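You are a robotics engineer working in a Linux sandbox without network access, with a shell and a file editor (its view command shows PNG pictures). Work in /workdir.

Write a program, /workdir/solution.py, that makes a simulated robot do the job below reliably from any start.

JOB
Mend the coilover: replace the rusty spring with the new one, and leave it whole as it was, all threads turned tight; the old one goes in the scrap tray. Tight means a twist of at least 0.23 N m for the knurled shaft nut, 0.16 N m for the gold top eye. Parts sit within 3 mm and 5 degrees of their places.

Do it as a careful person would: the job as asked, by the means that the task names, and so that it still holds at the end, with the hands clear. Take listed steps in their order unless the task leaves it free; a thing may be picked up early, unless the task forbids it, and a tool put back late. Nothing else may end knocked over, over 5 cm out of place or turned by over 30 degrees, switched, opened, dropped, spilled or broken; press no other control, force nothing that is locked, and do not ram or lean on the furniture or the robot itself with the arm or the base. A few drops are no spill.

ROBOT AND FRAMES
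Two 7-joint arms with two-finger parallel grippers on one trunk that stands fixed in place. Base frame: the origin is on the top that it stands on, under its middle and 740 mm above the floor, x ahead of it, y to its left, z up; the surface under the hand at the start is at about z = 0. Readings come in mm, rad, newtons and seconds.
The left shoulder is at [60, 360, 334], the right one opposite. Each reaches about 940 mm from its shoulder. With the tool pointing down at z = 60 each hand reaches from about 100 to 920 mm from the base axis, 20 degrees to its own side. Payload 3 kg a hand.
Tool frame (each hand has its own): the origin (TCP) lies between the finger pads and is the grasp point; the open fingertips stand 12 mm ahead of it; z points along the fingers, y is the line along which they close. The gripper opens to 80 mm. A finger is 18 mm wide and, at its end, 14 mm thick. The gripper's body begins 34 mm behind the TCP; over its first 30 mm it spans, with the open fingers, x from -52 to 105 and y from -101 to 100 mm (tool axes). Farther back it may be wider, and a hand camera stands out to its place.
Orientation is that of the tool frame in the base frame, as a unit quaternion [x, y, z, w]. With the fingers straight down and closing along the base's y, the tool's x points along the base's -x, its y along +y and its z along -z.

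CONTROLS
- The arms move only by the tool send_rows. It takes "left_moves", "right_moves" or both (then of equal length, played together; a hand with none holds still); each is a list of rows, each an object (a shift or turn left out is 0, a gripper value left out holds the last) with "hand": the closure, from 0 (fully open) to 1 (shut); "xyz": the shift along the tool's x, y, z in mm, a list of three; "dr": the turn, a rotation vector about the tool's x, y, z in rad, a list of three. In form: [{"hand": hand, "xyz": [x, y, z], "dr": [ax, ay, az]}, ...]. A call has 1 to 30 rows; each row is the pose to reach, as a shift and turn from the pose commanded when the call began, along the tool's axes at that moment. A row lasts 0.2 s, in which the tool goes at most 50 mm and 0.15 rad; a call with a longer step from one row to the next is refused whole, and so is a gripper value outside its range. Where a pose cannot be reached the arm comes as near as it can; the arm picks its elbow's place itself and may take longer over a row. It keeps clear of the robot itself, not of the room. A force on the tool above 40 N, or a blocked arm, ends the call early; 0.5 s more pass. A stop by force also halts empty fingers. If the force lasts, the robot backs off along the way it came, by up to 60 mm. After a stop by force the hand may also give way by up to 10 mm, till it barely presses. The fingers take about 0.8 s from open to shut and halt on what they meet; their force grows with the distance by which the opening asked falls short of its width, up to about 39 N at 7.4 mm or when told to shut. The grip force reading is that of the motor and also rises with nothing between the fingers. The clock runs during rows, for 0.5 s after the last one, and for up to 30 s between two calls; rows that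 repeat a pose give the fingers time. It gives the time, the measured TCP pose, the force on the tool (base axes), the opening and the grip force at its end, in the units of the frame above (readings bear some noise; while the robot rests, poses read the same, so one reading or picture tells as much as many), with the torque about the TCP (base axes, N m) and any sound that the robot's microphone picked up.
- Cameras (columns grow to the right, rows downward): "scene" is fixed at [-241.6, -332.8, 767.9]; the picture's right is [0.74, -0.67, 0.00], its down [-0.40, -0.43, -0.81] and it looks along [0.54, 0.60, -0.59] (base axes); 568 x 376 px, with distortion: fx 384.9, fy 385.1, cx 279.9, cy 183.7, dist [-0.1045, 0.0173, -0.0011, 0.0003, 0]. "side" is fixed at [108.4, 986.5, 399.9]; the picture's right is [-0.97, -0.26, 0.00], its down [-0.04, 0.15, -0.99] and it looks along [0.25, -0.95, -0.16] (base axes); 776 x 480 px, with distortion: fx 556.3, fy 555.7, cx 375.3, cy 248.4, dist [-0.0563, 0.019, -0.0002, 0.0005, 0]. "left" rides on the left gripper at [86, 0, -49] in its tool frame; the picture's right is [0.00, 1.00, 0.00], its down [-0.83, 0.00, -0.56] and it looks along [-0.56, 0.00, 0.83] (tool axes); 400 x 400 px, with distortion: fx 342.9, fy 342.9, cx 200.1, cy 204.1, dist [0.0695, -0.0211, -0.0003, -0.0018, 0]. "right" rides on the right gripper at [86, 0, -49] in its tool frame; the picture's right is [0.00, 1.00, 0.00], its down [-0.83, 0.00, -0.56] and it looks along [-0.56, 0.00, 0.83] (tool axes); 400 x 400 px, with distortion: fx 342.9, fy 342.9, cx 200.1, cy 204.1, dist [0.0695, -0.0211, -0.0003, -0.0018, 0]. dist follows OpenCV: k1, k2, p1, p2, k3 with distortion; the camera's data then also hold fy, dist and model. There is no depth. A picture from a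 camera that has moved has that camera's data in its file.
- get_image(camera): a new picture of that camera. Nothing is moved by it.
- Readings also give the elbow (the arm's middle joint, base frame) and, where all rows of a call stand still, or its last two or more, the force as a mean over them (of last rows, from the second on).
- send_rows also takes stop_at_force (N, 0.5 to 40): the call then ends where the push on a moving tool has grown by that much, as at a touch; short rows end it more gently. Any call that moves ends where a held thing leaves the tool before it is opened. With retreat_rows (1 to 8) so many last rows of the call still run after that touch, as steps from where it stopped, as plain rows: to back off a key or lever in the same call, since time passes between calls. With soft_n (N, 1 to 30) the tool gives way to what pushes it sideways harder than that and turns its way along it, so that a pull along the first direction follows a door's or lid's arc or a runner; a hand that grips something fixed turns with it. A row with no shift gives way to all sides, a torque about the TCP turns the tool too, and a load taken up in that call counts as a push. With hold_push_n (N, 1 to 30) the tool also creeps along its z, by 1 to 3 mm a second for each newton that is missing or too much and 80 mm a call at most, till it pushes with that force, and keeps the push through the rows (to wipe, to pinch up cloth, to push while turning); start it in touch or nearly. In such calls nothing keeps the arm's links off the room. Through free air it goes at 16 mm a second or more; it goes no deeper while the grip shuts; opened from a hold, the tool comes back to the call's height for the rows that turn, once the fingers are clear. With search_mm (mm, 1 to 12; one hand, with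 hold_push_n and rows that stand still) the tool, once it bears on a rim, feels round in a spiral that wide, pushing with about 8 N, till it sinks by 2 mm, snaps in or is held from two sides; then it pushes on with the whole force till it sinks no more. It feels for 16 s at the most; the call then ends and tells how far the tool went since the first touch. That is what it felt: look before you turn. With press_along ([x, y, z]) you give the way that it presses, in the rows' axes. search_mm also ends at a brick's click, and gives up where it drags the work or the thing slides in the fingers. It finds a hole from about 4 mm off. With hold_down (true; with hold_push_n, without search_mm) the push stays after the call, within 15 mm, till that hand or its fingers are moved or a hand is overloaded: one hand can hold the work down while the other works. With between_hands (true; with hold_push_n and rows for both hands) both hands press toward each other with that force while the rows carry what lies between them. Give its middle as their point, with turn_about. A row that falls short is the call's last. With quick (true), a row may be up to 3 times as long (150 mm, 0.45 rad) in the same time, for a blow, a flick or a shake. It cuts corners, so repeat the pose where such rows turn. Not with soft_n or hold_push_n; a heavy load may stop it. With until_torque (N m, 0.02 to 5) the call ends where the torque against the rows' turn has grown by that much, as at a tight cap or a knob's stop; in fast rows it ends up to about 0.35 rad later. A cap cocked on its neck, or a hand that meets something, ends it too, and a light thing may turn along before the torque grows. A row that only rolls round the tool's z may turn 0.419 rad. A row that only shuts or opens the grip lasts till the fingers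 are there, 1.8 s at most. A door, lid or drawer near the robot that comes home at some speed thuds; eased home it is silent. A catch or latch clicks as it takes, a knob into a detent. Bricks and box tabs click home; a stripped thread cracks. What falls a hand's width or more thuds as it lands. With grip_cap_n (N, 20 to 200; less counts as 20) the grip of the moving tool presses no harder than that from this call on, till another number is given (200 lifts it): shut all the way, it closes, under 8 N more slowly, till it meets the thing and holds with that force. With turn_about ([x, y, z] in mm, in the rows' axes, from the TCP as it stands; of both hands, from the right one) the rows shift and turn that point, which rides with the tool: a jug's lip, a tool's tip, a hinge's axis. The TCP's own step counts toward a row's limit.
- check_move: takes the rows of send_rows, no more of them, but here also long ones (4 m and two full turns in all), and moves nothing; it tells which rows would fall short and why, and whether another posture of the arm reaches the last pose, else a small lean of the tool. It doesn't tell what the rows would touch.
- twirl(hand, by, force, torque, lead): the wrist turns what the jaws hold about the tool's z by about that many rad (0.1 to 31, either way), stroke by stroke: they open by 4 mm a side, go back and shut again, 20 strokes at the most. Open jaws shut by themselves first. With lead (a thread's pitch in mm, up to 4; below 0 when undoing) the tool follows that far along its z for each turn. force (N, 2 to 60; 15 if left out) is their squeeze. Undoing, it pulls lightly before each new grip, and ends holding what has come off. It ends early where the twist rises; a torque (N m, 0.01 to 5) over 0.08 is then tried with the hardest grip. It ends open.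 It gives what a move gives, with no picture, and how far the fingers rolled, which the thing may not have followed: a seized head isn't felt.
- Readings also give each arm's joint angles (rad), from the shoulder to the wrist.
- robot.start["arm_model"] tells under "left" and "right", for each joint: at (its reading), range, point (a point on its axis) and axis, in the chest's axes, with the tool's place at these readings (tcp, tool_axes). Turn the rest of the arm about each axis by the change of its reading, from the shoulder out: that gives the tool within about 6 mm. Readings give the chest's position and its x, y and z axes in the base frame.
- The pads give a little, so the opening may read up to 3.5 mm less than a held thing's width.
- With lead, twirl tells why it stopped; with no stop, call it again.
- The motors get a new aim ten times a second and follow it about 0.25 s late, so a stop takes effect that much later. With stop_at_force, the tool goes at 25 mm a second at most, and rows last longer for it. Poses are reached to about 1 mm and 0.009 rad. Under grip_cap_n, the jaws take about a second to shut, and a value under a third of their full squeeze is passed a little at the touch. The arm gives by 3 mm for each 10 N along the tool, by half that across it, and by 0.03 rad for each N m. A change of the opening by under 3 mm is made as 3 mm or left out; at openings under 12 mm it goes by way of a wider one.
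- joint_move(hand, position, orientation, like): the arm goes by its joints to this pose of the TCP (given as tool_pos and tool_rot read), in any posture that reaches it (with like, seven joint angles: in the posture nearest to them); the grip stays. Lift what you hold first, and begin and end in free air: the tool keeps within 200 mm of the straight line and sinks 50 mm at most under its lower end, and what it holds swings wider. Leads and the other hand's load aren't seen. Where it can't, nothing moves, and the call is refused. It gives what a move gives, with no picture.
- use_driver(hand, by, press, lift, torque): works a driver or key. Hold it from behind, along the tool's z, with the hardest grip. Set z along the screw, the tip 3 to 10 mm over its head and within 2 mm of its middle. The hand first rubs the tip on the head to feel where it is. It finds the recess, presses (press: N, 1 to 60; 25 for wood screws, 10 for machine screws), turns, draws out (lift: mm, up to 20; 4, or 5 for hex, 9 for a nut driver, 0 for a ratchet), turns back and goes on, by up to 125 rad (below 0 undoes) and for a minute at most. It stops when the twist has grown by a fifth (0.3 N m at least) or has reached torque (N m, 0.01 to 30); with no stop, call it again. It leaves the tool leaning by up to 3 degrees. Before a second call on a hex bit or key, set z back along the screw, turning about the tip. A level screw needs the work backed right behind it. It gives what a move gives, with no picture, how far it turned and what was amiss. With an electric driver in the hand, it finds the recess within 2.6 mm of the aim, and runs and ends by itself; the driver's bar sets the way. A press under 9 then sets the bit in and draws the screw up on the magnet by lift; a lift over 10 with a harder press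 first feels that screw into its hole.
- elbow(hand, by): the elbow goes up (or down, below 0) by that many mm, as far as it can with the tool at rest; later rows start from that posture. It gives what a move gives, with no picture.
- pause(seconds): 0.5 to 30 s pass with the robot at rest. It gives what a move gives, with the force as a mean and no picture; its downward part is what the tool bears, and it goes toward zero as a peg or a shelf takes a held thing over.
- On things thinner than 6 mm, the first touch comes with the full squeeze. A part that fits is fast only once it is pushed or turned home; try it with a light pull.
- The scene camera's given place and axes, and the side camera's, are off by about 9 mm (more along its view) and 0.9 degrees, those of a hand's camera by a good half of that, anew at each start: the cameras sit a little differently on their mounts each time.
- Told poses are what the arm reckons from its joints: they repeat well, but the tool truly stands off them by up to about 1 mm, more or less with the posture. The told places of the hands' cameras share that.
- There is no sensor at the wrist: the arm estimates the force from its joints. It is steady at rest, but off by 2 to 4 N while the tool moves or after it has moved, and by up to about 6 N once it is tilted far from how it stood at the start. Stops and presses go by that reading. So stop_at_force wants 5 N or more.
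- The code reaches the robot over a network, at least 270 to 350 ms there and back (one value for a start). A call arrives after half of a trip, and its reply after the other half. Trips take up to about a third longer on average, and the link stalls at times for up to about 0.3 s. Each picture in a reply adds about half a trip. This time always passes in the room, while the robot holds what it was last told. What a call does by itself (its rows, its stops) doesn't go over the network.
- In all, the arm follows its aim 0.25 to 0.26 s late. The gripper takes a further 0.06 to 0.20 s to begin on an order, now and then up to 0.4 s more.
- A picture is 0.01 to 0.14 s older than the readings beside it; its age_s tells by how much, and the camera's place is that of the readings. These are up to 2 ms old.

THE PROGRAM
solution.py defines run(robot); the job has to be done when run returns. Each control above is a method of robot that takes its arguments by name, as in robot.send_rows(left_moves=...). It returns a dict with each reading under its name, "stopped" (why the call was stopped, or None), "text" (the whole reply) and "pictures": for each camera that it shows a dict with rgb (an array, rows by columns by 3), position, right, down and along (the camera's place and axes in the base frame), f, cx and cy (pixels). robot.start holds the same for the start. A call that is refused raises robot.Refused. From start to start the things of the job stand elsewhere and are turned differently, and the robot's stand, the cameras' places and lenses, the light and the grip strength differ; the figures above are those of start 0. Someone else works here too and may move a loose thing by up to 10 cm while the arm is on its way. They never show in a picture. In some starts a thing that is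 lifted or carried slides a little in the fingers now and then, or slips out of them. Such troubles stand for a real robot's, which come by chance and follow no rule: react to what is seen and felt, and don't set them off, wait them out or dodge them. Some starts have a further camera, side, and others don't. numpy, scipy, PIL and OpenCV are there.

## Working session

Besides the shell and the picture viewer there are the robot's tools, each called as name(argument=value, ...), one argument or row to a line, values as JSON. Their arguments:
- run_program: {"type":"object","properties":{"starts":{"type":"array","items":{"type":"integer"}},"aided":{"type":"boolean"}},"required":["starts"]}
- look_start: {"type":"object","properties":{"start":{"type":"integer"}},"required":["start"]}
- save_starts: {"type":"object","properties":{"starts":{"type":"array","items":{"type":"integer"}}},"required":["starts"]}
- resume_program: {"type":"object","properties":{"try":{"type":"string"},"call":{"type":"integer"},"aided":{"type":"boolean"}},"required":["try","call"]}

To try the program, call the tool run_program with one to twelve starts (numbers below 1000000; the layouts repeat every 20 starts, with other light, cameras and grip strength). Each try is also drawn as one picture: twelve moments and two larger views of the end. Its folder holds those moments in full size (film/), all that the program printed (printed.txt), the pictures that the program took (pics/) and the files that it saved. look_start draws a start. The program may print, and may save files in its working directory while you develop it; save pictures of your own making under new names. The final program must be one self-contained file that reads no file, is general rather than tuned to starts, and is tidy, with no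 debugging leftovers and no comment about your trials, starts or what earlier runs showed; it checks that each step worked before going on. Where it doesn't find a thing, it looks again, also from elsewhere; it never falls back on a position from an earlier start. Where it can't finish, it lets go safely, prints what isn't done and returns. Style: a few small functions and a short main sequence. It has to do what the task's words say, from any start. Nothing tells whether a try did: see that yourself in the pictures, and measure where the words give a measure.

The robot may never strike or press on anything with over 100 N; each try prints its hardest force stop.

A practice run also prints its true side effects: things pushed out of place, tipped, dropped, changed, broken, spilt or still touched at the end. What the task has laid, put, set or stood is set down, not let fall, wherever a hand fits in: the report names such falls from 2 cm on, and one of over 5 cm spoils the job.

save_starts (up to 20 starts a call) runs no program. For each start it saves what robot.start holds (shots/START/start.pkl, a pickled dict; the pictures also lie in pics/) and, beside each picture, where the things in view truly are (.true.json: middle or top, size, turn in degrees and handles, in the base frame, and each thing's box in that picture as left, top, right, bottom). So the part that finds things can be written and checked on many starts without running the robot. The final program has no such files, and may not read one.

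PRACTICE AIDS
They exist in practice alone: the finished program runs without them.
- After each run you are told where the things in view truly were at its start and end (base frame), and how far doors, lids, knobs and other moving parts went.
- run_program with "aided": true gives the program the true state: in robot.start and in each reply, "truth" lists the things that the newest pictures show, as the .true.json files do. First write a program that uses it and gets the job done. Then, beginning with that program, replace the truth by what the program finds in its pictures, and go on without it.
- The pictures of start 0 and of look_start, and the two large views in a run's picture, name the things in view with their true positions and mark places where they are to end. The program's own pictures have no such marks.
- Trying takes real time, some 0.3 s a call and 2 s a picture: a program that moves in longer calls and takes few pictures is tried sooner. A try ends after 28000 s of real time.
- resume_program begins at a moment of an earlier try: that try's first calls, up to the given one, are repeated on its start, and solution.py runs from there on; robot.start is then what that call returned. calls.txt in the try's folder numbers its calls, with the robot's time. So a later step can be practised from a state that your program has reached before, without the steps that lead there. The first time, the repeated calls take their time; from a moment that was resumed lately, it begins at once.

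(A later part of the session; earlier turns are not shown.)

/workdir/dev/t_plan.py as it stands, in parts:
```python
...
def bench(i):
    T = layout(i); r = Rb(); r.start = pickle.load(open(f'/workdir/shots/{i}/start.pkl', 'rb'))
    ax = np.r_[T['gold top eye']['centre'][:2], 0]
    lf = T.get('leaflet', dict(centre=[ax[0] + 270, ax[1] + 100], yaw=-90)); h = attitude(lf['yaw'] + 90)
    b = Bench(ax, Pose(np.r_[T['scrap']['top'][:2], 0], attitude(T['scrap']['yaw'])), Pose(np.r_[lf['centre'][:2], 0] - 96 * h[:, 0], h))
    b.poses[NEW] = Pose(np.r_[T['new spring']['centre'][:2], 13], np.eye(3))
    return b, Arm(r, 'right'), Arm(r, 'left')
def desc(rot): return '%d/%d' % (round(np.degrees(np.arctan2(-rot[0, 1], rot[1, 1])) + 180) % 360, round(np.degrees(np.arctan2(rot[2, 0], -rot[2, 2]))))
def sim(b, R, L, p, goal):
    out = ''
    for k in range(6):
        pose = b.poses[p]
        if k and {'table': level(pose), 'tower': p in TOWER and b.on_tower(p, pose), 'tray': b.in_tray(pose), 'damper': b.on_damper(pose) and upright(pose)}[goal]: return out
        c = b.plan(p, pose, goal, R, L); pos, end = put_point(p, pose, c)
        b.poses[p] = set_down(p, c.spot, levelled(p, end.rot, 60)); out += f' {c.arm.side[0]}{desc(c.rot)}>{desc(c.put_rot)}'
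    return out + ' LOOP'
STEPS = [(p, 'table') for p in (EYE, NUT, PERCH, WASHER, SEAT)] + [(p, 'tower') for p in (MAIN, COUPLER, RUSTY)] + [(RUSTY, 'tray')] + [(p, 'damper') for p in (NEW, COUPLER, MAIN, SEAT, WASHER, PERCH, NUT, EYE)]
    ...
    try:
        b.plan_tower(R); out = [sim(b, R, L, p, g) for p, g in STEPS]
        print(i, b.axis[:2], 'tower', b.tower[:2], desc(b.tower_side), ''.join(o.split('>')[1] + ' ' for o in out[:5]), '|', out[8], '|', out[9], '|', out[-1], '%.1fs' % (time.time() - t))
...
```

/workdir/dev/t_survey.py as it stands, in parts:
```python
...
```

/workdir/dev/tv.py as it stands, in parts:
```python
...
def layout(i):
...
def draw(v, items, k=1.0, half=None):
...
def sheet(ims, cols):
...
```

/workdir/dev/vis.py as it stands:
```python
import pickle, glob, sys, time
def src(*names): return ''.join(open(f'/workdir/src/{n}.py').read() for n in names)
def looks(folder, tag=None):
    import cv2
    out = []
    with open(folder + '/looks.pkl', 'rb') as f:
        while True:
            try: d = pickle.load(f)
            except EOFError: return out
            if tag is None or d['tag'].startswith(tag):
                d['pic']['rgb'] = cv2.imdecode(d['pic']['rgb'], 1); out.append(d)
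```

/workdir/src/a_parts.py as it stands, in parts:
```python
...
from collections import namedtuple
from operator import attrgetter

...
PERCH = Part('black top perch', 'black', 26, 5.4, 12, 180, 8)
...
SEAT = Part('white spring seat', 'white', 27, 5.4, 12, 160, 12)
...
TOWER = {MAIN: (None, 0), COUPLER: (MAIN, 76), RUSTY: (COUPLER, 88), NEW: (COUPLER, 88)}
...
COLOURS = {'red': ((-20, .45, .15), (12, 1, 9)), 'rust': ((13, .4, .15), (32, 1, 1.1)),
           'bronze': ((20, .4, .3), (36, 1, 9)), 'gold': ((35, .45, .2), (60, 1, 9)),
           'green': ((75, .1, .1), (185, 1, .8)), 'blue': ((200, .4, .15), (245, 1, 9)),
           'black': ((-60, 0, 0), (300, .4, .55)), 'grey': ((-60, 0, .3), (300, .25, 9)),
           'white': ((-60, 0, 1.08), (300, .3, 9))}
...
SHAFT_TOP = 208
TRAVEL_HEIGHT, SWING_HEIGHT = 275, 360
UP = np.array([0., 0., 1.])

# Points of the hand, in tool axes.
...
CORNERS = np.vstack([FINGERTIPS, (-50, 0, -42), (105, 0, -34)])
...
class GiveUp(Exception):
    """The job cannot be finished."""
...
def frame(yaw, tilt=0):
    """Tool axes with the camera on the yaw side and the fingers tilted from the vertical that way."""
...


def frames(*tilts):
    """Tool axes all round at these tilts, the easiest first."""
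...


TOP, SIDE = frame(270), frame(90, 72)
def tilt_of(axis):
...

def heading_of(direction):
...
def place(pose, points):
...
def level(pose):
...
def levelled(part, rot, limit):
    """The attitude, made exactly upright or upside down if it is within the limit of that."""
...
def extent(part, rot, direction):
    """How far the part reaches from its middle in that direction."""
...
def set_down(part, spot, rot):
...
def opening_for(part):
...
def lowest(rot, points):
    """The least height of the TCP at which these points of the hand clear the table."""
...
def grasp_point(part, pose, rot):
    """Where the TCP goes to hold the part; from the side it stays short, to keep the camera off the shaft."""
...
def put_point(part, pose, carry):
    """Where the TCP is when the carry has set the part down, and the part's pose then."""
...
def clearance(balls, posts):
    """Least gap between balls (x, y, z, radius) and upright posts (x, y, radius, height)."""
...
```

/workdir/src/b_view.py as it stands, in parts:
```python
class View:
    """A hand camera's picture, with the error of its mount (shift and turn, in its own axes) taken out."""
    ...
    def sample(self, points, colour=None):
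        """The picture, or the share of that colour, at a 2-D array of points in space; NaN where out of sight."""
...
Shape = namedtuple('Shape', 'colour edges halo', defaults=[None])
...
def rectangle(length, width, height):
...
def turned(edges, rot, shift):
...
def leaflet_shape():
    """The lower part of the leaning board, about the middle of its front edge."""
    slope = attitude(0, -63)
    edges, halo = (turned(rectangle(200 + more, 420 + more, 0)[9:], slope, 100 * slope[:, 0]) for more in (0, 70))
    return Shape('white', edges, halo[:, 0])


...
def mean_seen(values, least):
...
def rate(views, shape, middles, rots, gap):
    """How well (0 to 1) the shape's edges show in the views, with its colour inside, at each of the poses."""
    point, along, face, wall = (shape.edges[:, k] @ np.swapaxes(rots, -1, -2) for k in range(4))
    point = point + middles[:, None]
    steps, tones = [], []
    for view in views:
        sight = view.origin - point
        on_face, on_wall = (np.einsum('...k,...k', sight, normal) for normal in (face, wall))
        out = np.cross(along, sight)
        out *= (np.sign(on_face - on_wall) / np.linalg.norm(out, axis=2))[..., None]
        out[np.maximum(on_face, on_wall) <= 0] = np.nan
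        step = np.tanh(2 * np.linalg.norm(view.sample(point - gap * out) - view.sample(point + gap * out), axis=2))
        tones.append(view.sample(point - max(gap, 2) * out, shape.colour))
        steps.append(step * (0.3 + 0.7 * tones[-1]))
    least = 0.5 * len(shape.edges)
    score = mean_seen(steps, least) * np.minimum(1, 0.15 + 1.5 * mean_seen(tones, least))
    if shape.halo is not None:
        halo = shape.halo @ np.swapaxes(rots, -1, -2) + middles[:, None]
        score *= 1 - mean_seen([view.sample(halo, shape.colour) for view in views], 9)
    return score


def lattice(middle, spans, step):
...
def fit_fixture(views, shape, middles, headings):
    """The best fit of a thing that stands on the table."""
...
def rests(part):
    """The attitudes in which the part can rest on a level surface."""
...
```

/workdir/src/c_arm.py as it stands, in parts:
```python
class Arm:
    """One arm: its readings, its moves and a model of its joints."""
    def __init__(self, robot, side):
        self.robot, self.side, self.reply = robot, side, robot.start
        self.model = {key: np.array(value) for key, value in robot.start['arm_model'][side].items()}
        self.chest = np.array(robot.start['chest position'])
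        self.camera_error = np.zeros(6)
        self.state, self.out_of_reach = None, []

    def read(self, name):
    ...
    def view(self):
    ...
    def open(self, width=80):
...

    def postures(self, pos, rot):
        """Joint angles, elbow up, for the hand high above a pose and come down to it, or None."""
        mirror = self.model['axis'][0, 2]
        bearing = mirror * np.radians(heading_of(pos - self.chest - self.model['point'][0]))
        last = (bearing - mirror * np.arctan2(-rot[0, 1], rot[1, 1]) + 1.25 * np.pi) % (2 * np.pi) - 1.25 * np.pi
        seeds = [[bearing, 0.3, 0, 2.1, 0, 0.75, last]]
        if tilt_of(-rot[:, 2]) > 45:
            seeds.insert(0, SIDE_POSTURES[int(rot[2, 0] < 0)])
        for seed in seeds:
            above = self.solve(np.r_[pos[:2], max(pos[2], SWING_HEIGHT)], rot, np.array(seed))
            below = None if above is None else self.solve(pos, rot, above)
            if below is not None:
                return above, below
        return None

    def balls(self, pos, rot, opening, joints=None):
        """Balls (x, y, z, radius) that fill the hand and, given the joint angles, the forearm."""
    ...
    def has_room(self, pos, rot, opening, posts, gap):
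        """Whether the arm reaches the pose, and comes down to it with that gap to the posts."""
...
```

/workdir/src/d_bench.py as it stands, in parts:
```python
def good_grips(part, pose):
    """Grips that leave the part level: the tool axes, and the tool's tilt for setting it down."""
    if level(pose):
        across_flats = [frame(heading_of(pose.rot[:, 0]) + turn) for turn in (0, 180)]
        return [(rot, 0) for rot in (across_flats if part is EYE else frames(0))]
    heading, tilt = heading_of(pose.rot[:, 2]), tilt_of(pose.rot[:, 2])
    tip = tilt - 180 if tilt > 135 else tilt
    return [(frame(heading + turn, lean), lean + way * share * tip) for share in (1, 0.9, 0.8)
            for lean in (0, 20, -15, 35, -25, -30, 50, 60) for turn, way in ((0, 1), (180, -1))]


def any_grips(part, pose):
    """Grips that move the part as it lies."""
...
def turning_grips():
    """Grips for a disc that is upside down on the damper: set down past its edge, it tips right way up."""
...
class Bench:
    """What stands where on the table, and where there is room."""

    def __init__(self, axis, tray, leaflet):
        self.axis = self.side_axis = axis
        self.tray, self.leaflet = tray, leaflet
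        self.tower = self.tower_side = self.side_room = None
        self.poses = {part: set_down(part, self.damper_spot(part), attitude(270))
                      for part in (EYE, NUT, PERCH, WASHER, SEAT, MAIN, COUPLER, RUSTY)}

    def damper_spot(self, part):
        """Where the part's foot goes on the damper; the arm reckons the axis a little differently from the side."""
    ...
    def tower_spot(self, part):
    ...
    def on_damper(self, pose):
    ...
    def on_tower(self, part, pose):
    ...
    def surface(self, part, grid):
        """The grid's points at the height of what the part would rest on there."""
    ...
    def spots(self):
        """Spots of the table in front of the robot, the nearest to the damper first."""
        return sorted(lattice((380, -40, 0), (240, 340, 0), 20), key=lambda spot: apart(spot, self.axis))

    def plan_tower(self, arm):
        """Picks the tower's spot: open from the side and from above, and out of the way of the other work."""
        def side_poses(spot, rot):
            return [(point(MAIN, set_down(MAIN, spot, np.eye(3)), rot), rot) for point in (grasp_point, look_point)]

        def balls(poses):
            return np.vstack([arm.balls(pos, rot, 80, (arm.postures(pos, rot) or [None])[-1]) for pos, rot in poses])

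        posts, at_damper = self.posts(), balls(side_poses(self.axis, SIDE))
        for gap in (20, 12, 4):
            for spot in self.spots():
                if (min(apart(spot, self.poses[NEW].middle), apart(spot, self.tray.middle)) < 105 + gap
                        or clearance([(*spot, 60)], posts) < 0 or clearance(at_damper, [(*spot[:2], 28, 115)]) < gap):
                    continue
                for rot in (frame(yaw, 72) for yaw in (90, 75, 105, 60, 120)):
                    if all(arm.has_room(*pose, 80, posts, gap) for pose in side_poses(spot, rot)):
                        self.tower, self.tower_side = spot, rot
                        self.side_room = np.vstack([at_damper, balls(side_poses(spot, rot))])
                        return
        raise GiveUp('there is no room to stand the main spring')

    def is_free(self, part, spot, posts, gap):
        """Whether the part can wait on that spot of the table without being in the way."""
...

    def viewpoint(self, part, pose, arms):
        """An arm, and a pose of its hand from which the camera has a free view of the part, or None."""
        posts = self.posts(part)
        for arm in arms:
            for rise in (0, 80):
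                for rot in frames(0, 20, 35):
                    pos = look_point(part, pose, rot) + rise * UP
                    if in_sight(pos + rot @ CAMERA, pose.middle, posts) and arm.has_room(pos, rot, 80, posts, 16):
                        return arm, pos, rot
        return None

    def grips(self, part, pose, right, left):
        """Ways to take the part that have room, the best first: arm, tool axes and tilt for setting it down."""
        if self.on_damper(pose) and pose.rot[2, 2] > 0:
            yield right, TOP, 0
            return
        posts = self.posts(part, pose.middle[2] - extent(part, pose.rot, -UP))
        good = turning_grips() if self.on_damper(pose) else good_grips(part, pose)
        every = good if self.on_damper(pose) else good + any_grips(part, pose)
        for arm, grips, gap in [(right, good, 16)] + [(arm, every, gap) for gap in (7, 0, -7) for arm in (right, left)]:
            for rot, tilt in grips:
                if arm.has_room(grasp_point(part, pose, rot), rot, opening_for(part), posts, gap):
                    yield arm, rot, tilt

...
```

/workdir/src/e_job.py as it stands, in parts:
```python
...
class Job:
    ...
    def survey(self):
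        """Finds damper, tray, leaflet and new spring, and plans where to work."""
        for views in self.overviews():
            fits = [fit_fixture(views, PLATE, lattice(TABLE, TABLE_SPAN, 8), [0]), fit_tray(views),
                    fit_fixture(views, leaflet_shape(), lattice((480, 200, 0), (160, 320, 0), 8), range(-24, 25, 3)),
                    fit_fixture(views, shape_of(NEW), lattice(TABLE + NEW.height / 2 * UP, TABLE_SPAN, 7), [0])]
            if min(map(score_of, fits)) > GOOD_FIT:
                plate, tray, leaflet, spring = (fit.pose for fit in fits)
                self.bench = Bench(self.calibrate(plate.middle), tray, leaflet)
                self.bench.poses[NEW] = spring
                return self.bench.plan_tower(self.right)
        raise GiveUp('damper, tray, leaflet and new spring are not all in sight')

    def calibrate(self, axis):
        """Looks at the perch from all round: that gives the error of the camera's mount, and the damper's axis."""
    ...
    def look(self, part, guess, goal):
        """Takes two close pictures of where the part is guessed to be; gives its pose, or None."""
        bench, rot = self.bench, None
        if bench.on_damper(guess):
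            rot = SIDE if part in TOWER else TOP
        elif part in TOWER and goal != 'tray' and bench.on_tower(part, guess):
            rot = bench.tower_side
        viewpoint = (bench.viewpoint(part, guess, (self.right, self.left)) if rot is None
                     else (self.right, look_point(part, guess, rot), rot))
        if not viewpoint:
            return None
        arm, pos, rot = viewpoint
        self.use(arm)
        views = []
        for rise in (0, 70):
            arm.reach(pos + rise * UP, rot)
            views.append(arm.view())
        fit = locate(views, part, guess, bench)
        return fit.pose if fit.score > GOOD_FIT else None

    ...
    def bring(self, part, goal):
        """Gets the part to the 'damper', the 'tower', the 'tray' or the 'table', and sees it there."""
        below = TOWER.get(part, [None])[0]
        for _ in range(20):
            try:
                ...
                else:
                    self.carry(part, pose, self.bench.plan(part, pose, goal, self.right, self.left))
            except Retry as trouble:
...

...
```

```bash
cd /workdir && python3 - <<'E'
import re
p='src/d_bench.py'; s=open(p).read()
old=s[s.index("    def grips(self, part, pose, right, left):"):]
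new='''    def grips(self, part, pose, gap):
        """Ways to take the part that leave that gap, the best first: arm, tool axes and tilt for setting it down."""
        if self.on_damper(pose) and pose.rot[2, 2] > 0:
            return [(self.right, TOP, 0)]
        posts = self.posts(part, pose.middle[2] - extent(part, pose.rot, -UP))
        grips = turning_grips() if self.on_damper(pose) else good_grips(part, pose)
        if gap < ROOMY and not self.on_damper(pose):
            grips += any_grips(part, pose)
        return ((arm, rot, tilt) for arm in (self.right, self.left)[:1 + (gap < ROOMY)] for rot, tilt in grips
                if arm.has_room(grasp_point(part, pose, rot), rot, opening_for(part), posts, gap))

    def fits(self, part, pose, carry, posts, gap):
        """Whether the hand has room at the end of the carry; it may let go a hair over the table."""
        pos, _ = put_point(part, pose, carry)
        return carry.arm.has_room(pos + 3 * UP, carry.put_rot, opening_for(part), posts, gap)

    def carry_on(self, part, pose, goal, arm, rot, tilt):
        """A carry with that grip to the part's goal, or to the tower on the way there, or None."""
        if goal == 'table' or not level(pose) or self.on_damper(pose) or (arm is self.left and goal != 'tray'):
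            return None
        if part not in TOWER:
            square = any(np.allclose(rot, good) for good, _ in good_grips(part, pose))
            return Carry(arm, rot, self.damper_spot(part), TOP) if square else None
        spot = self.tray.middle + 4 * UP if goal == 'tray' else self.tower_spot(part)
        posts, carries = self.posts(part, spot[2]), [Carry(arm, rot, spot, put_rot) for put_rot in frames(tilt)]
        return next((carry for gap in (ROOMY, 7, 3) for carry in carries if self.fits(part, pose, carry, posts, gap)), None)

    def carry_aside(self, part, pose, goal, arm, rot, tilt):
        """A carry with that grip to a free spot where the right arm can take the part again, or None."""
        def open_to_right(end):
            end = set_down(part, end.middle * (1 - UP), levelled(part, end.rot, 60))
            return any(self.right.has_room(grasp_point(part, end, rot), rot, opening_for(part), posts, gap)
                       for rot, _ in good_grips(part, end))

        posts, choice = self.posts(part), frames(tilt)
        if put_point(part, pose, Carry(arm, rot, 0 * UP, choice[0]))[0][2] + 3 < lowest(choice[0], CORNERS):
            return None
        for gap in (18, 10, 4):
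            for spot in (spot for spot in self.spots() if self.is_free(part, spot, posts, gap)):
                for carry in (Carry(arm, rot, spot, put_rot) for put_rot in choice):
                    if self.fits(part, pose, carry, posts, gap) and open_to_right(put_point(part, pose, carry)[1]):
                        return carry
        return None

    def plan(self, part, pose, goal):
        """The next carry: towards the part's goal if a roomy grip will do that, else to a better place."""
        if part in TOWER and self.on_damper(pose):
            return Carry(self.right, SIDE, self.tower_spot(part), self.tower_side)
        if part in TOWER and goal == 'damper' and self.on_tower(part, pose):
            return Carry(self.right, self.tower_side, self.damper_spot(part), SIDE)
        for gaps in ((ROOMY, 7), (0,), (-7,)):
            for route, gap in product((self.carry_on, self.carry_aside), gaps):
                for grip in self.grips(part, pose, gap):
                    carry = route(part, pose, goal, *grip)
                    if carry:
                        return carry
        raise GiveUp(f'there is no way to take the {part.name} from where it lies')
'''
s=s.replace(old,new)
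s=s.replace('''    def __init__(self, axis, tray, leaflet):
        self.axis = self.side_axis = axis
''','''    def __init__(self, right, left, axis, tray, leaflet):
        self.right, self.left = right, left
        self.axis = self.side_axis = axis
''')
s=s.replace('''    def plan_tower(self, arm):''','''    def plan_tower(self):''')
s=s.replace('''        posts, at_damper = self.posts(), balls(side_poses(self.axis, SIDE))
''','''        arm = self.right
        posts, at_damper = self.posts(), balls(side_poses(self.axis, SIDE))
''')
s=s.replace('''clearance(at_damper, [(*spot[:2], 28, 115)]) < gap):
''','''clearance(at_damper, [(*spot[:2], 28, 115)]) < gap
                        or not any(arm.has_room(spot + z * UP, TOP, 80, posts, gap) for z in (108,))):
''')
s=s.replace('''    def viewpoint(self, part, pose, arms):''','''    def viewpoint(self, part, pose):''').replace("        for arm in arms:\n            for rise","        for arm in (self.right, self.left):\n            for rise").replace("arm.has_room(pos, rot, 80, posts, 16)","arm.has_room(pos, rot, 80, posts, ROOMY)")
s=s.replace("or not any(arm.has_room(spot + z * UP, TOP, 80, posts, gap) for z in (108,))):","or not any(arm.has_room(spot + 95 * UP, rot, 80, posts, gap) for rot in frames(0))):")
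open(p,'w').write(s)
p='src/a_parts.py'; s=open(p).read()
s=s.replace("from operator import","from itertools import product\nfrom operator import").replace("TRAVEL_HEIGHT, SWING_HEIGHT = 275, 360\n","TRAVEL_HEIGHT, SWING_HEIGHT = 275, 360\nROOMY = 16\n")
open(p,'w').write(s)
p='src/c_arm.py'; s=open(p).read()
s=s.replace('''    def postures(self, pos, rot):
        """Joint angles, elbow up, for the hand high above a pose and come down to it, or None."""
''','''    def postures(self, pos, rot):
        key = tuple(np.round(np.r_[pos, 100 * rot.ravel()]))
        if key not in self.solved:
            self.solved[key] = self.work_out_postures(pos, rot)
        return self.solved[key]

    def work_out_postures(self, pos, rot):
        """Joint angles, elbow up, for the hand high above a pose and come down to it, or None."""
''').replace("self.state, self.out_of_reach = None, []","self.state, self.solved, self.out_of_reach = None, {}, []")
open(p,'w').write(s)
p='src/e_job.py'; s=open(p).read()
s=s.replace("Bench(self.calibrate(","Bench(self.right, self.left, self.calibrate(").replace("plan_tower(self.right)","plan_tower()").replace("bench.viewpoint(part, guess, (self.right, self.left))","bench.viewpoint(part, guess)").replace("plan(part, pose, goal, self.right, self.left)","plan(part, pose, goal)")
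open(p,'w').write(s)
p='dev/t_plan.py'; s=open(p).read()
s=s.replace("b = Bench(ax,","R, L = Arm(r, 'right'), Arm(r, 'left'); b = Bench(R, L, ax,").replace("return b, Arm(r, 'right'), Arm(r, 'left')","return b, R, L").replace("b.plan(p, pose, goal, R, L)","b.plan(p, pose, goal)").replace("plan_tower(R)","plan_tower()")
open(p,'w').write(s)
E
cd dev && time python3 t_plan.py
```

```text
0 [318. 170.] tower [460 -20] 120/72 330/0 195/0 210/0 285/0 300/0  |  r270/0>210/0 |  r30/0>270/0 r120/72>90/72 |  r330/0>270/0 2.1s
1 [268.  70.] tower [ 440 -120] 120/72 300/0 330/0 240/0 300/0 195/0  |  r0/20>300/20 |  r240/0>270/0 r120/72>90/72 |  r300/0>270/0 4.7s
2 [368. -30.] tower [220 100] 90/72 285/0 210/0 270/0 75/0 15/0  |  r270/0>210/0 |  r270/0>270/0 r90/72>90/72 |  r285/0>270/0 7.5s
3 [268. 170.] tower [ 420 -160] 90/72 270/0 195/0 0/0 210/0 300/0  |  r270/0>300/0 |  l225/50>135/50 r90/0>270/0 r90/72>90/72 |  r270/0>270/0 13.9s
4 [368.  70.] tower [220 100] 90/72 270/0 345/0 210/0 255/0 255/0  |  r270/0>240/0 |  r285/0>270/0 r90/72>90/72 |  r270/0>270/0 0.7s
5 [368. 120.] tower [220 120] 90/72 270/0 195/0 255/0 270/0 255/0  |  r270/0>180/0 |  r270/0>270/0 r90/72>90/72 |  r270/0>270/0 0.3s
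6 [318. 170.] tower [180 160] 90/72 345/0 210/0 315/0 210/0 255/0  |  r270/0>225/0 |  r315/20>270/20 r90/72>90/72 |  r345/0>270/0 0.7s
7 [368. 220.] tower [220 220] 90/72 270/0 180/0 315/0 255/0 15/0  |  r285/0>300/0 |  r90/20>210/20 r90/72>90/72 |  r270/0>270/0 0.6s
8 [318. 120.] tower [180 120] 90/72 315/0 210/0 300/0 240/0 255/0  |  r270/0>210/0 |  r255/20>270/20 r90/72>90/72 |  r315/0>270/0 0.2s
9 [318.  70.] tower [ 540 -120] 60/72 285/0 315/0 225/0 270/0 285/0  |  r270/0>255/0 |  r195/0>270/0 r60/72>90/72 |  r285/0>270/0 8.3s
10 [268. 120.] tower [420  40] 90/72 270/0 195/0 195/0 330/0 300/0  |  r0/35>195/35 |  r285/0>270/0 r90/72>90/72 |  r270/0>270/0 4.8s
11 [368. 120.] tower [220 120] 90/72 270/0 195/0 300/0 315/0 315/0  |  r270/0>300/0 |  r270/0>270/0 r90/72>90/72 |  r270/0>270/0 0.6s
12 [318.  20.] tower [480 -20] 90/72 315/0 330/0 255/0 210/0 270/0  |  r90/20>150/20 |  r270/0>270/0 r90/72>90/72 |  r315/0>270/0 1.6s
13 [368.  20.] tower [200  60] 105/72 225/0 195/0 255/0 345/0 270/0  |  r270/0>210/0 |  r255/20>270/20 r105/72>90/72 |  r225/0>270/0 1.5s
14 [268.  20.] tower [ 540 -380] 75/72 165/0 330/0 90/0 270/0 210/0  |  r315/0>15/0 |  r270/0>315/0 r75/72>90/72 |  r165/0>270/0 7.2s
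15 [318.  70.] tower [600 -40] 60/72 225/0 345/0 210/0 270/0 270/0  |  r270/0>300/0 |  r285/0>270/0 r60/72>90/72 |  r225/0>270/0 9.4s
16 [218.  70.] tower [400 -20] 120/72 270/0 345/0 285/0 315/0 270/0  |  r0/20>240/20 |  l30/35>300/35 r45/0>255/0 r120/72>90/72 |  r270/0>270/0 11.3s
17 [368.  70.] tower [220 100] 90/72 270/0 195/0 300/0 300/0 270/0  |  r270/0>225/0 |  r270/20>270/20 r90/72>90/72 |  r270/0>270/0 0.4s
18 [368.  70.] tower [220 100] 90/72 270/0 195/0 330/0 225/0 270/0  |  r270/0>315/0 |  r285/35>270/35 r90/72>90/72 |  r270/0>270/0 0.7s
19 [268.  70.] tower [420  60] 90/72 195/0 330/0 240/0 300/0 270/0  |  r150/35>225/35 |  r270/20>0/20 r90/72>90/72 |  r195/0>270/0 1.3s
real	1m18.200s
user	1m18.162s
sys	0m0.106s
```

```bash
cd /workdir && sed -i 's/lattice((380, -40, 0), (240, 340, 0), 20)/lattice((360, -40, 0), (200, 340, 0), 20)/' src/d_bench.py && cd dev && cat > t_drop.py <<'E'
from t_plan import *
import copy
rng = np.random.default_rng(int(sys.argv[1])); N = 0; bad = 0
for i in [int(a) for a in sys.argv[2:]]:
    b, R, L = bench(i); b.plan_tower()
    for p, g in STEPS:
        if rng.random() < 0.35:
            saved = dict(b.poses); src = b.poses[p].middle
            rs = rests(p); rot = rs[rng.integers(len(rs))] if rng.random() < (0.7 if p.height > 20 else 0) else rs[rng.integers(1 + (p in (PERCH, SEAT)))]
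            while True:
                c = (src if rng.random() < .5 else b.axis) + np.r_[rng.normal(size=2) * 70, 0]; spot = b.surface(p, c[None])[0]
                po = b.posts(p); pose = set_down(p, spot, rot)
                if spot[2] < 10 and clearance([(*spot[:2], 9, p.radius * 0.9 if level(pose) else np.hypot(p.radius, p.height / 2) * .75)], po[po[:, 3] > 10]) > -p.radius * 0.0 and clearance([(*spot[:2], 0, p.radius)], po[po[:, 3] > 10]) > 0: break
            b.poses[p] = pose; t = time.time(); N += 1
            try: o = sim(b, R, L, p, g)
            except GiveUp as e: o = ' GIVEUP'
            bad += 'LOOP' in o or 'GIVE' in o
            print(i, p.name.split()[-1][:5], p.colour, g, pose.middle - b.axis, 'tilt %d' % tilt_of(rot[:, 2]), o, '%.0fs' % (time.time() - t), flush=True)
            b.poses = saved
        sim(b, R, L, p, g)
print(N, 'bad', bad)
E
(timeout 560 python3 t_drop.py 1 0 1 2 3 4 5 6 > /tmp/a.txt &  timeout 560 python3 t_drop.py 2 10 11 12 13 14 16 19 > /tmp/b.txt; wait); cat /tmp/a.txt /tmp/b.txt | cut -c1-150
```

```text
0 perch black table [-55. -18.   6.] tilt 0  r330/20>315/20 1s
0 seat white table [-190. -132.    6.] tilt 0  r240/0>300/0 1s
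0 coupl red tower [ -9. 148.   8.] tilt 0  r0/20>255/20 0s
0 sprin gold damper [-57.  51.  26.] tilt 90  r150/0>135/90 r270/0>270/0 r120/72>90/72 11s
0 seat white damper [64. -1.  6.] tilt 0  r135/20>210/20 r300/0>270/0 1s
0 perch black damper [-78.  14.   6.] tilt 180  r30/20>45/20 r165/0>270/0 r265/-62>60/60 r270/0>270/0 1s
0 nut grey damper [-115.   18.    5.] tilt 0  r300/0>270/0 0s
1 washe bronze table [54. 14.  4.] tilt 0  r240/50>210/50 3s
1 seat white table [ 48. -45.  14.] tilt 180  r180/20>210/20 3s
1 coupl red tower [  74. -158.    8.] tilt 0  r285/20>240/20 0s
1 nut grey damper [  44. -100.    5.] tilt 0  r150/20>0/20 r210/0>270/0 0s
2 nut grey table [ 33. -72.   5.] tilt 0  r300/0>210/0 1s
2 sprin rust tray [-59. -22.  26.] tilt 90  r336/20>315/20 r45/-15>165/66 r300/0>210/0 1s
2 sprin gold damper [-152.  126.   26.] tilt 90  r30/0>105/90 r315/0>270/0 r90/72>90/72 4s
2 washe bronze damper [-169. -244.    4.] tilt 0  r270/50>270/50 r270/0>270/0 1s
2 perch black damper [86. 88.  6.] tilt 180  l195/0>270/0 r270/0>270/0 r250/-62>270/60 r270/0>270/0 6s
3 washe bronze table [ 46. 138.   4.] tilt 0  l180/20>195/20 1s
3 coupl red damper [ 244. -295.    8.] tilt 0  r165/0>270/0 r90/72>90/72 0s
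3 sprin gold damper [ 164. -362.   26.] tilt 90  r15/0>75/90 r315/0>270/0 r90/72>90/72 8s
3 nut grey damper [128. 141.   5.] tilt 0  l180/0>180/0 r195/0>270/0 1s
4 eye gold table [-89. 131.  20.] tilt 0  r0/0>270/0 1s
4 sprin gold tower [ 54. -49.  26.] tilt 89  r225/20>270/-61 r270/0>270/0 0s
4 sprin rust tower [  43. -123.   26.] tilt 89  r290/0>270/0 r0/0>270/0 r0/-25>120/65 r270/0>270/0 1s
4 coupl red damper [-125. -142.    8.] tilt 0  r300/0>270/0 r90/72>90/72 0s
4 sprin gold damper [-88.  -1.  26.] tilt 90  r150/0>120/90 r270/0>270/0 r90/72>90/72 13s
4 nut grey damper [70. 10.  5.] tilt 0  r135/35>195/35 r345/0>270/0 0s
4 eye gold damper [-143.  157.   10.] tilt 99  r60/50>195/-29 r285/0>270/0 1s
5 coupl red tower [101.   0.   8.] tilt 0  r225/0>270/0 0s
5 sprin gold damper [-246.   -2.   26.] tilt 90  r150/50>105/140 r270/0>270/0 r90/72>90/72 11s
5 washe bronze damper [-132. -187.    4.] tilt 0  r270/0>270/0 0s
5 perch black damper [80.  1.  6.] tilt 0  r120/20>270/20 r270/0>270/0 0s
6 eye gold table [-160.   18.   10.] tilt 99  r186/20>285/20 r315/-15>135/64 1s
6 washe bronze table [-39.  62.   4.] tilt 0  r0/20>270/20 0s
6 sprin rust tower [-34.  47.  21.] tilt 0  r270/0>270/0 0s
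6 washe bronze damper [ 52. 149.   4.] tilt 0  l270/0>210/0 r210/0>270/0 1s
35 bad 0
10 eye gold table [126.  80.  10.] tilt 99  l192/-15>180/64 1s
10 nut grey table [-39.  68.   5.] tilt 0  r270/35>210/35 1s
10 perch black table [59. 13.  6.] tilt 180  r240/35>210/35 0s
10 sprin gold tower [59.  9. 40.] tilt 0  r225/35>0/35 0s
11 perch black table [11. 85.  6.] tilt 0  r330/35>15/35 0s
11 sprin rust tray [ -75. -107.   26.] tilt 90  r82/0>345/0 r285/-25>120/65 r30/0>300/0 1s
12 nut grey table [62. -7.  5.] tilt 0  r120/35>195/35 0s
12 perch black table [80. 79.  6.] tilt 180  l180/0>285/0 4s
12 seat white table [-59. -16.   6.] tilt 180  r330/20>270/20 1s
12 sprin gold tower [28. 64. 34.] tilt 90  GIVEUP 0s
12 coupl red tower [ 68. -67.   8.] tilt 0  r330/0>270/0 0s
12 coupl red damper [ 56. -47.   8.] tilt 0  r315/0>270/0 r90/72>90/72 0s
12 eye gold damper [ 92. -57.  20.] tilt 0  r0/0>270/0 0s
13 nut grey table [ 35. -66.   5.] tilt 0  r180/20>330/20 0s
13 perch black table [ 77. -98.   6.] tilt 0  r90/20>315/20 0s
13 washe bronze table [52. 46.  4.] tilt 0  l180/20>30/20 0s
13 coupl red damper [73. 36.  8.] tilt 0  GIVEUP 0s
13 washe bronze damper [-165. -182.    4.] tilt 0  r105/0>270/0 0s
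13 perch black damper [-166.    1.    6.] tilt 180  r270/0>270/0 r265/-62>315/60 r195/0>270/0 2s
13 nut grey damper [-149.   25.    5.] tilt 0  r270/0>270/0 0s
14 nut grey table [-22.  91.   5.] tilt 0  l120/0>270/0 2s
14 perch black table [52. 26.  6.] tilt 180  GIVEUP 0s
14 washe bronze table [ 95. -91.   4.] tilt 0  r195/0>270/0 0s
14 sprin gold tower [ 79. -41.  26.] tilt 89  GIVEUP 0s
14 coupl red tower [ 67. -32.   8.] tilt 0  r330/0>315/0 0s
14 coupl red damper [ 331. -459.    8.] tilt 0  GIVEUP 0s
14 washe bronze damper [ 17. 117.   4.] tilt 0  r300/35>255/35 r225/0>270/0 1s
14 perch black damper [-122. -184.    6.] tilt 0  r105/0>270/0 0s
16 eye gold table [ -93. -110.   10.] tilt 99  r201/0>270/0 r285/-25>225/64 4s
16 perch black table [107.  57.   6.] tilt 0  l180/0>60/0 5s
16 seat white table [-95.  53.   6.] tilt 180  l15/20>60/20 3s
16 sprin gold tower [-66.  35.  26.] tilt 89  r0/35>105/125 r270/0>255/0 3s
16 coupl red tower [81.  6.  8.] tilt 0  r225/0>255/0 0s
16 nut grey damper [130. -19.   5.] tilt 0  r195/0>270/0 0s
19 eye gold table [ 155. -119.   10.] tilt 99  r216/-25>165/64 1s
19 sprin gold tower [134. -15.  40.] tilt 0  r270/0>270/0 0s
19 coupl red tower [19. 76.  8.] tilt 0  l75/0>300/0 r270/0>270/0 1s
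19 sprin rust tower [85. 69. 13.] tilt 0  r315/35>30/35 0s
19 washe bronze damper [-139. -151.    4.] tilt 0  r255/20>90/20 r285/0>270/0 2s
39 bad 5
```

```bash
cd /workdir && python3 - <<'E'
p='src/d_bench.py'; s=open(p).read()
s=s.replace('''    return [(frame(heading + turn, lean), lean + way * share * tip) for share in (1, 0.9, 0.8)
            for lean in (0, 20, -15, 35, -25, -30, 50, 60) for turn, way in ((0, 1), (180, -1))]
''','''    grips = [(frame(heading + turn, lean), lean + way * share * tip) for share in (1, 0.9, 0.8)
             for lean in (-15, -25, 0, 20, -30, 35, 50, 60) for turn, way in ((0, 1), (180, -1))]
    return sorted((grip for grip in grips if grip[1] < 85), key=lambda grip: grip[1] < -30)
''')
open(p,'w').write(s)
E
cd dev; time python3 t_survey.py ../runs/024_start2{00,01,02,03,04,05,06,07,08,09,10,11} ../runs/021_start{103,114,116}
```

```text
200 plate 0.47 [3.7 6.7] tray 0.65 [3.3 9. ] -0 new 0.70 [4.8 6.3] leaflet 0.68 5s
201 plate 0.27 [3.9 1.1] tray 0.39 [-0.5  3.7] -1 new 0.61 [4.4 1.4] leaflet 0.59 5s
202 plate 0.38 [ 1.3 -4.4] tray 0.64 [-2.3 -2.4] -0 new 0.67 [ 2.4 -3.9] leaflet 0.85 [ 3.5 -4.9] 0 5s
203 plate 0.32 [  3.1 -10.1] tray 0.48 [-0.2 -3.7] -0 new 0.59 [  2.1 -11.7] leaflet 0.78 [-1.  -7.2] 1 5s
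204 plate 0.46 [-1.2 -3.9] tray 0.64 [ 0.9 -3. ] 0 new 0.62 [-1.2 -2.3] leaflet 0.56 [ 3.2 -4.3] -1 5s
205 plate 0.39 [ 0.5 -3.5] tray 0.50 [0.6 1.8] 1 new 0.66 [ 0.  -3.9] leaflet 0.68 [ 1.2 -0.7] 0 5s
206 plate 0.41 [ 0.2 -2.8] tray 0.63 [ 0.3 -3.4] 0 new 0.64 [-1.6 -2.4] leaflet 0.39 5s
207 plate 0.36 [4.5 0.6] tray 0.53 [5.2 7.1] 0 new 0.71 [3.3 0.1] leaflet 0.92 [5.8 5.1] 1 5s
208 plate 0.22 [-9.1 -6.7] tray 0.44 [-21.5  -3.4] -0 new 0.54 [-9.5 -4.8] leaflet 0.47 [-8.4 -2. ] 2 5s
209 plate 0.46 [-0.5  2.5] tray 0.64 [-1.1  4.7] 0 new 0.74 [-0.6  2.6] leaflet 0.59 5s
210 plate 0.34 [7.5 2.8] tray 0.44 [3.8 6.7] -0 new 0.67 [7.1 0.4] leaflet 0.66 [8.  2.9] 0 5s
211 plate 0.45 [0.1 4.9] tray 0.64 [-0.1  6.1] -1 new 0.66 [0.2 3.9] leaflet 0.55 [-17.4 144.4] 0 6s
103 plate 0.50 [0.3 0.2] tray 0.65 [0.4 2.1] -1 new 0.65 [-0.6  0.2] leaflet 0.80 [2.  1.5] 1 6s
114 plate 0.27 [ 1.3 -2.1] tray 0.53 [-3.2  5.9] -1 new 0.62 [ 1.7 -1.6] leaflet 0.69 [ 0.8 -0. ] 1 5s
116 plate 0.45 [-8.4 -3.2] tray 0.66 [-7.1 -1.4] -0 new 0.76 [-10.1  -3.3] leaflet 0.39 [  8.2 139.5] 0 6s
real	1m19.096s
user	1m17.678s
sys	0m1.375s
```

```bash
cd /workdir && python3 - <<'E'
p='src/d_bench.py'; s=open(p).read()
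s=s.replace("for lean in (-15, -25, 0, 20, -30, 35, 50, 60)","for lean in (0, 20, -15, 35, -25, -30, 50, 60)").replace("return sorted((grip for grip in grips if grip[1] < 85), key=lambda grip: grip[1] < -30)","return [grip for grip in grips if grip[1] < 85]")
open(p,'w').write(s)
E
cd dev; cat > t_d3.py <<'E'
from tv import *
ims=[]
for run in sys.argv[1:]:
    T = layout(int(run.split('start')[1]) % 20)
    V = [View(l['pic'], np.zeros(6)) for l in looks(run, 'survey')[:3]]
    lf = fit_fixture(V, leaflet_shape(), lattice((480, 200, 0), (160, 320, 0), 8), range(-24, 25, 3))
    print(run, lf.score, lf.pose.middle, heading_of(lf.pose.rot[:,0]), T.get('leaflet'))
    ims += [draw(v, [(leaflet_shape(), lf.pose)], 0.8) for v in V[1:]]
sheet(ims, 4)
E
python3 t_d3.py ../runs/024_start2{11,06,00,01,09} ../runs/021_start116
```

```text
../runs/024_start211 0.5485746124267579 [441.8 342.3   0. ] 9.064226417696602 {'name': 'leaflet', 'centre': [554.0, 213.0, 133.0], 'size': [420.0, 193.0, 265.0], 'yaw': -81.0, 'tilt': 0, 'foot_top_z': [0.0, 265.0], 'box': [270, 149, 478, 370]}
../runs/024_start206 0.39331853234922726 [488.3 428.7   0. ] -4.34302336119804 None
../runs/024_start200 0.6769388541579247 [516.3 379.8   0. ] -2.6732765506567286 None
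../runs/024_start201 0.5918453536754431 [417.6 108.6   0. ] 9.538650269205906 None
../runs/024_start209 0.587216989044358 [434.6 492.6   0. ] 7.6209241708718185 None
../runs/021_start116 0.38514392982181317 [416.7 406.3   0. ] -5.820290878369945 {'name': 'leaflet', 'centre': [504.0, 257.0, 133.0], 'size': [420.0, 193.0, 265.0], 'yaw': -96.0, 'tilt': 0, 'foot_top_z': [0.0, 265.0], 'box': [375, 203, 559, 363]}
```

View /workdir/m.png

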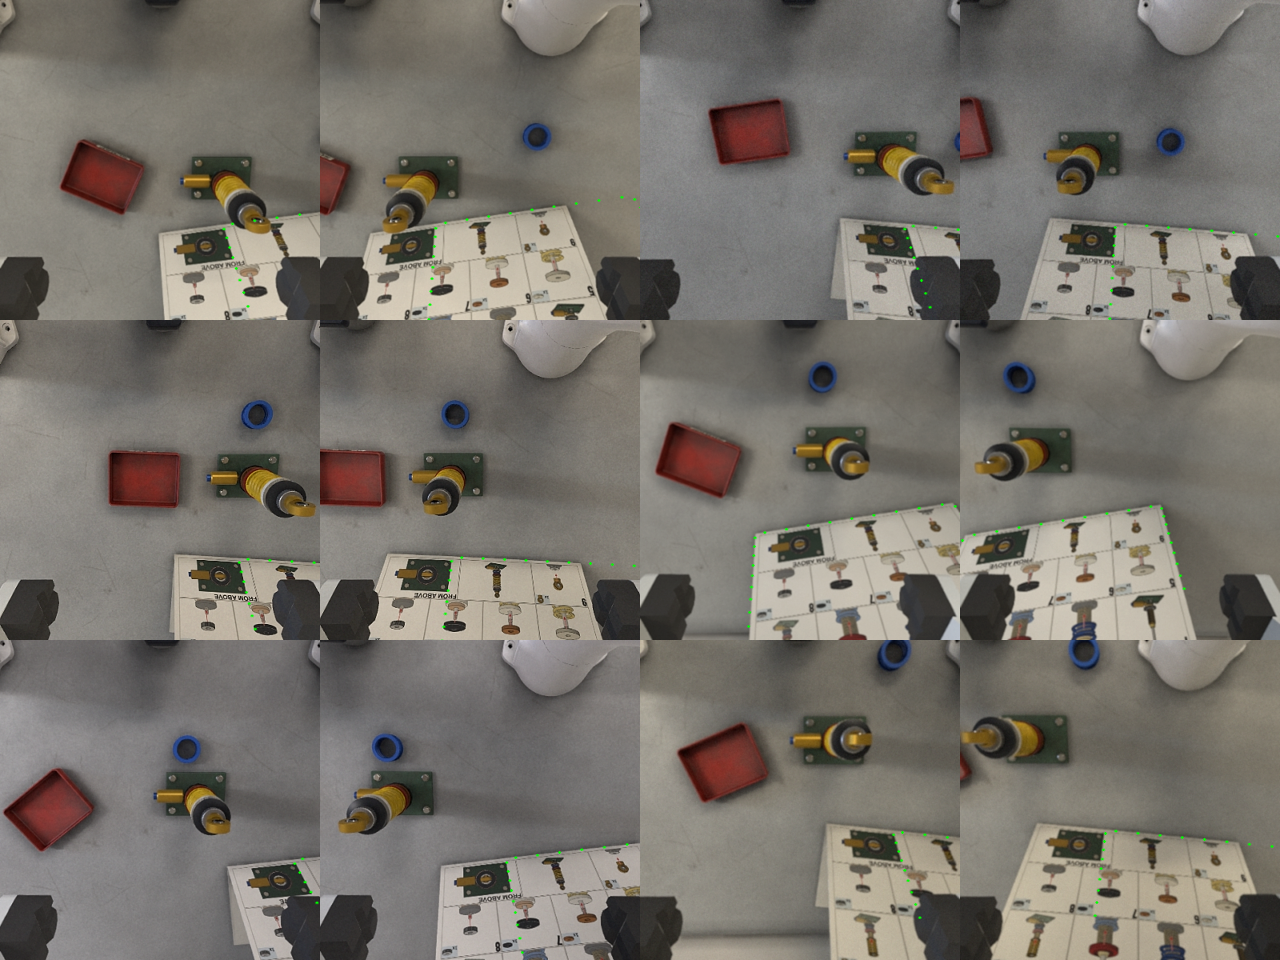

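```bash
cd /workdir && python3 - <<'E'
p='src/b_view.py'; s=open(p).read()
s=s.replace('''    edges, halo = (turned(rectangle(200 + more, 420 + more, 0)[9:], slope, 100 * slope[:, 0]) for more in (0, 70))
    return Shape('white', edges, halo[:, 0])
''','''    halo = np.array([(u, side * v, 0) for u in (8, 50, 95, 140) for v in (230, 270, 310, 340) for side in (-1, 1)])
    return Shape('white', turned(rectangle(200, 420, 0)[9:], slope, 100 * slope[:, 0]), halo @ slope.T)
''')
s=s.replace("score *= 1 - mean_seen([view.sample(halo, shape.colour) for view in views], 9)","score *= (1 - mean_seen([view.sample(halo, shape.colour) for view in views], 9)) ** 3")
open(p,'w').write(s)
E
cd dev; sed -i 's/for v in V\[1:\]\]/for v in V[2:]]/; s/0.8) for/0.6) for/; s/sheet(ims, 4)/sheet(ims, 5)/; s/print(run, lf.score.*/print(run[-3:], round(lf.score, 2), lf.pose.middle, round(heading_of(lf.pose.rot[:,0])), place(lf.pose, [96, 0, 0])[:2] - T["leaflet"]["centre"][:2] if "leaflet" in T else "")/' t_d3.py; python3 t_d3.py ../runs/024_start2{00,01,02,03,04,05,06,07,08,09,10,11} ../runs/021_start{103,114,116}
```

```text
200 0.26 [627.  149.7   0. ] 23 
201 0.42 [417.3 108.4   0. ] 10 
202 0.9 [531.8  94.1   0. ] 5 [ 3.4 -5.4]
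203 0.75 [449.2 387.1   0. ] -4 [-1.  -6.8]
204 0.55 [572.3 341.2   0. ] -8 [ 92.4 -22.1]
205 0.54 [510.4 365.4   0. ] 24 [51.8  5.2]
206 0.3 [541.2 288.2   0. ] 15 
207 0.76 [487.2 258.4   0. ] 14 [6.3 5. ]
208 0.42 [523.9 343.    0. ] 21 [106.5  58.2]
209 0.56 [550.7 343.8   0. ] 8 
210 0.23 [606.8 312.    0. ] 14 [163.   13.3]
211 0.28 [626. 166.   0.] 25 [159.1  -6.7]
103 0.74 [534.9 389.2   0. ] -7 [ 84.2 -10.2]
114 0.84 [398.9  63.3   0. ] 13 [0.6 0.1]
116 0.32 [567.8 275.6   0. ] 5 [159.4  27.4]
```

View /workdir/m.png

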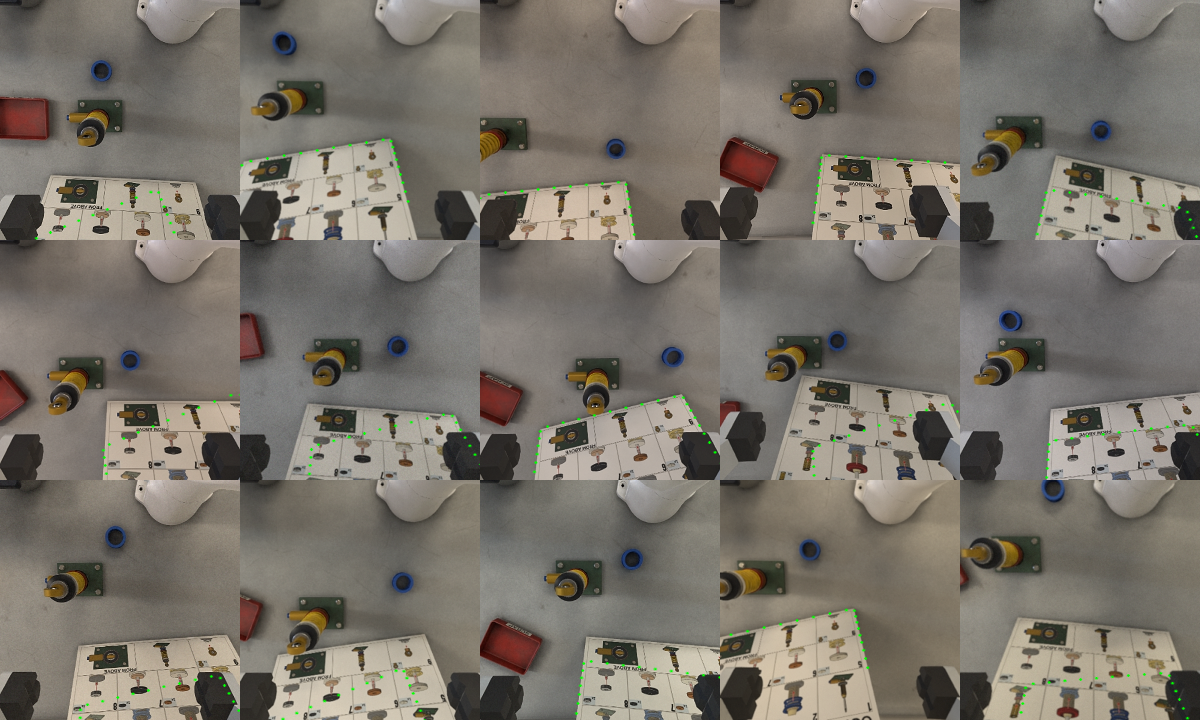

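```bash
cd /workdir/dev; cat > t_d4.py <<'E'
from tv import *
ims=[]
for run in sys.argv[1:]:
    V = [View(l['pic'], np.zeros(6)) for l in looks(run, 'survey')[:3]]
    for v in V[1:]:
        m = cv2.inRange(v.hsv, *COLOURS['white']); g = np.clip((v.hsv[..., 2] - 0.6) * 255, 0, 255).astype(np.uint8)
        ims.append(cv2.resize(np.dstack([g, g, np.maximum(g, m)]), (200, 200)))
sheet(ims, 6)
E
python3 t_d4.py ../runs/024_start2{00,01,04,06,08,10,11} ../runs/021_start{103,116}
```

```text
(no output)
```

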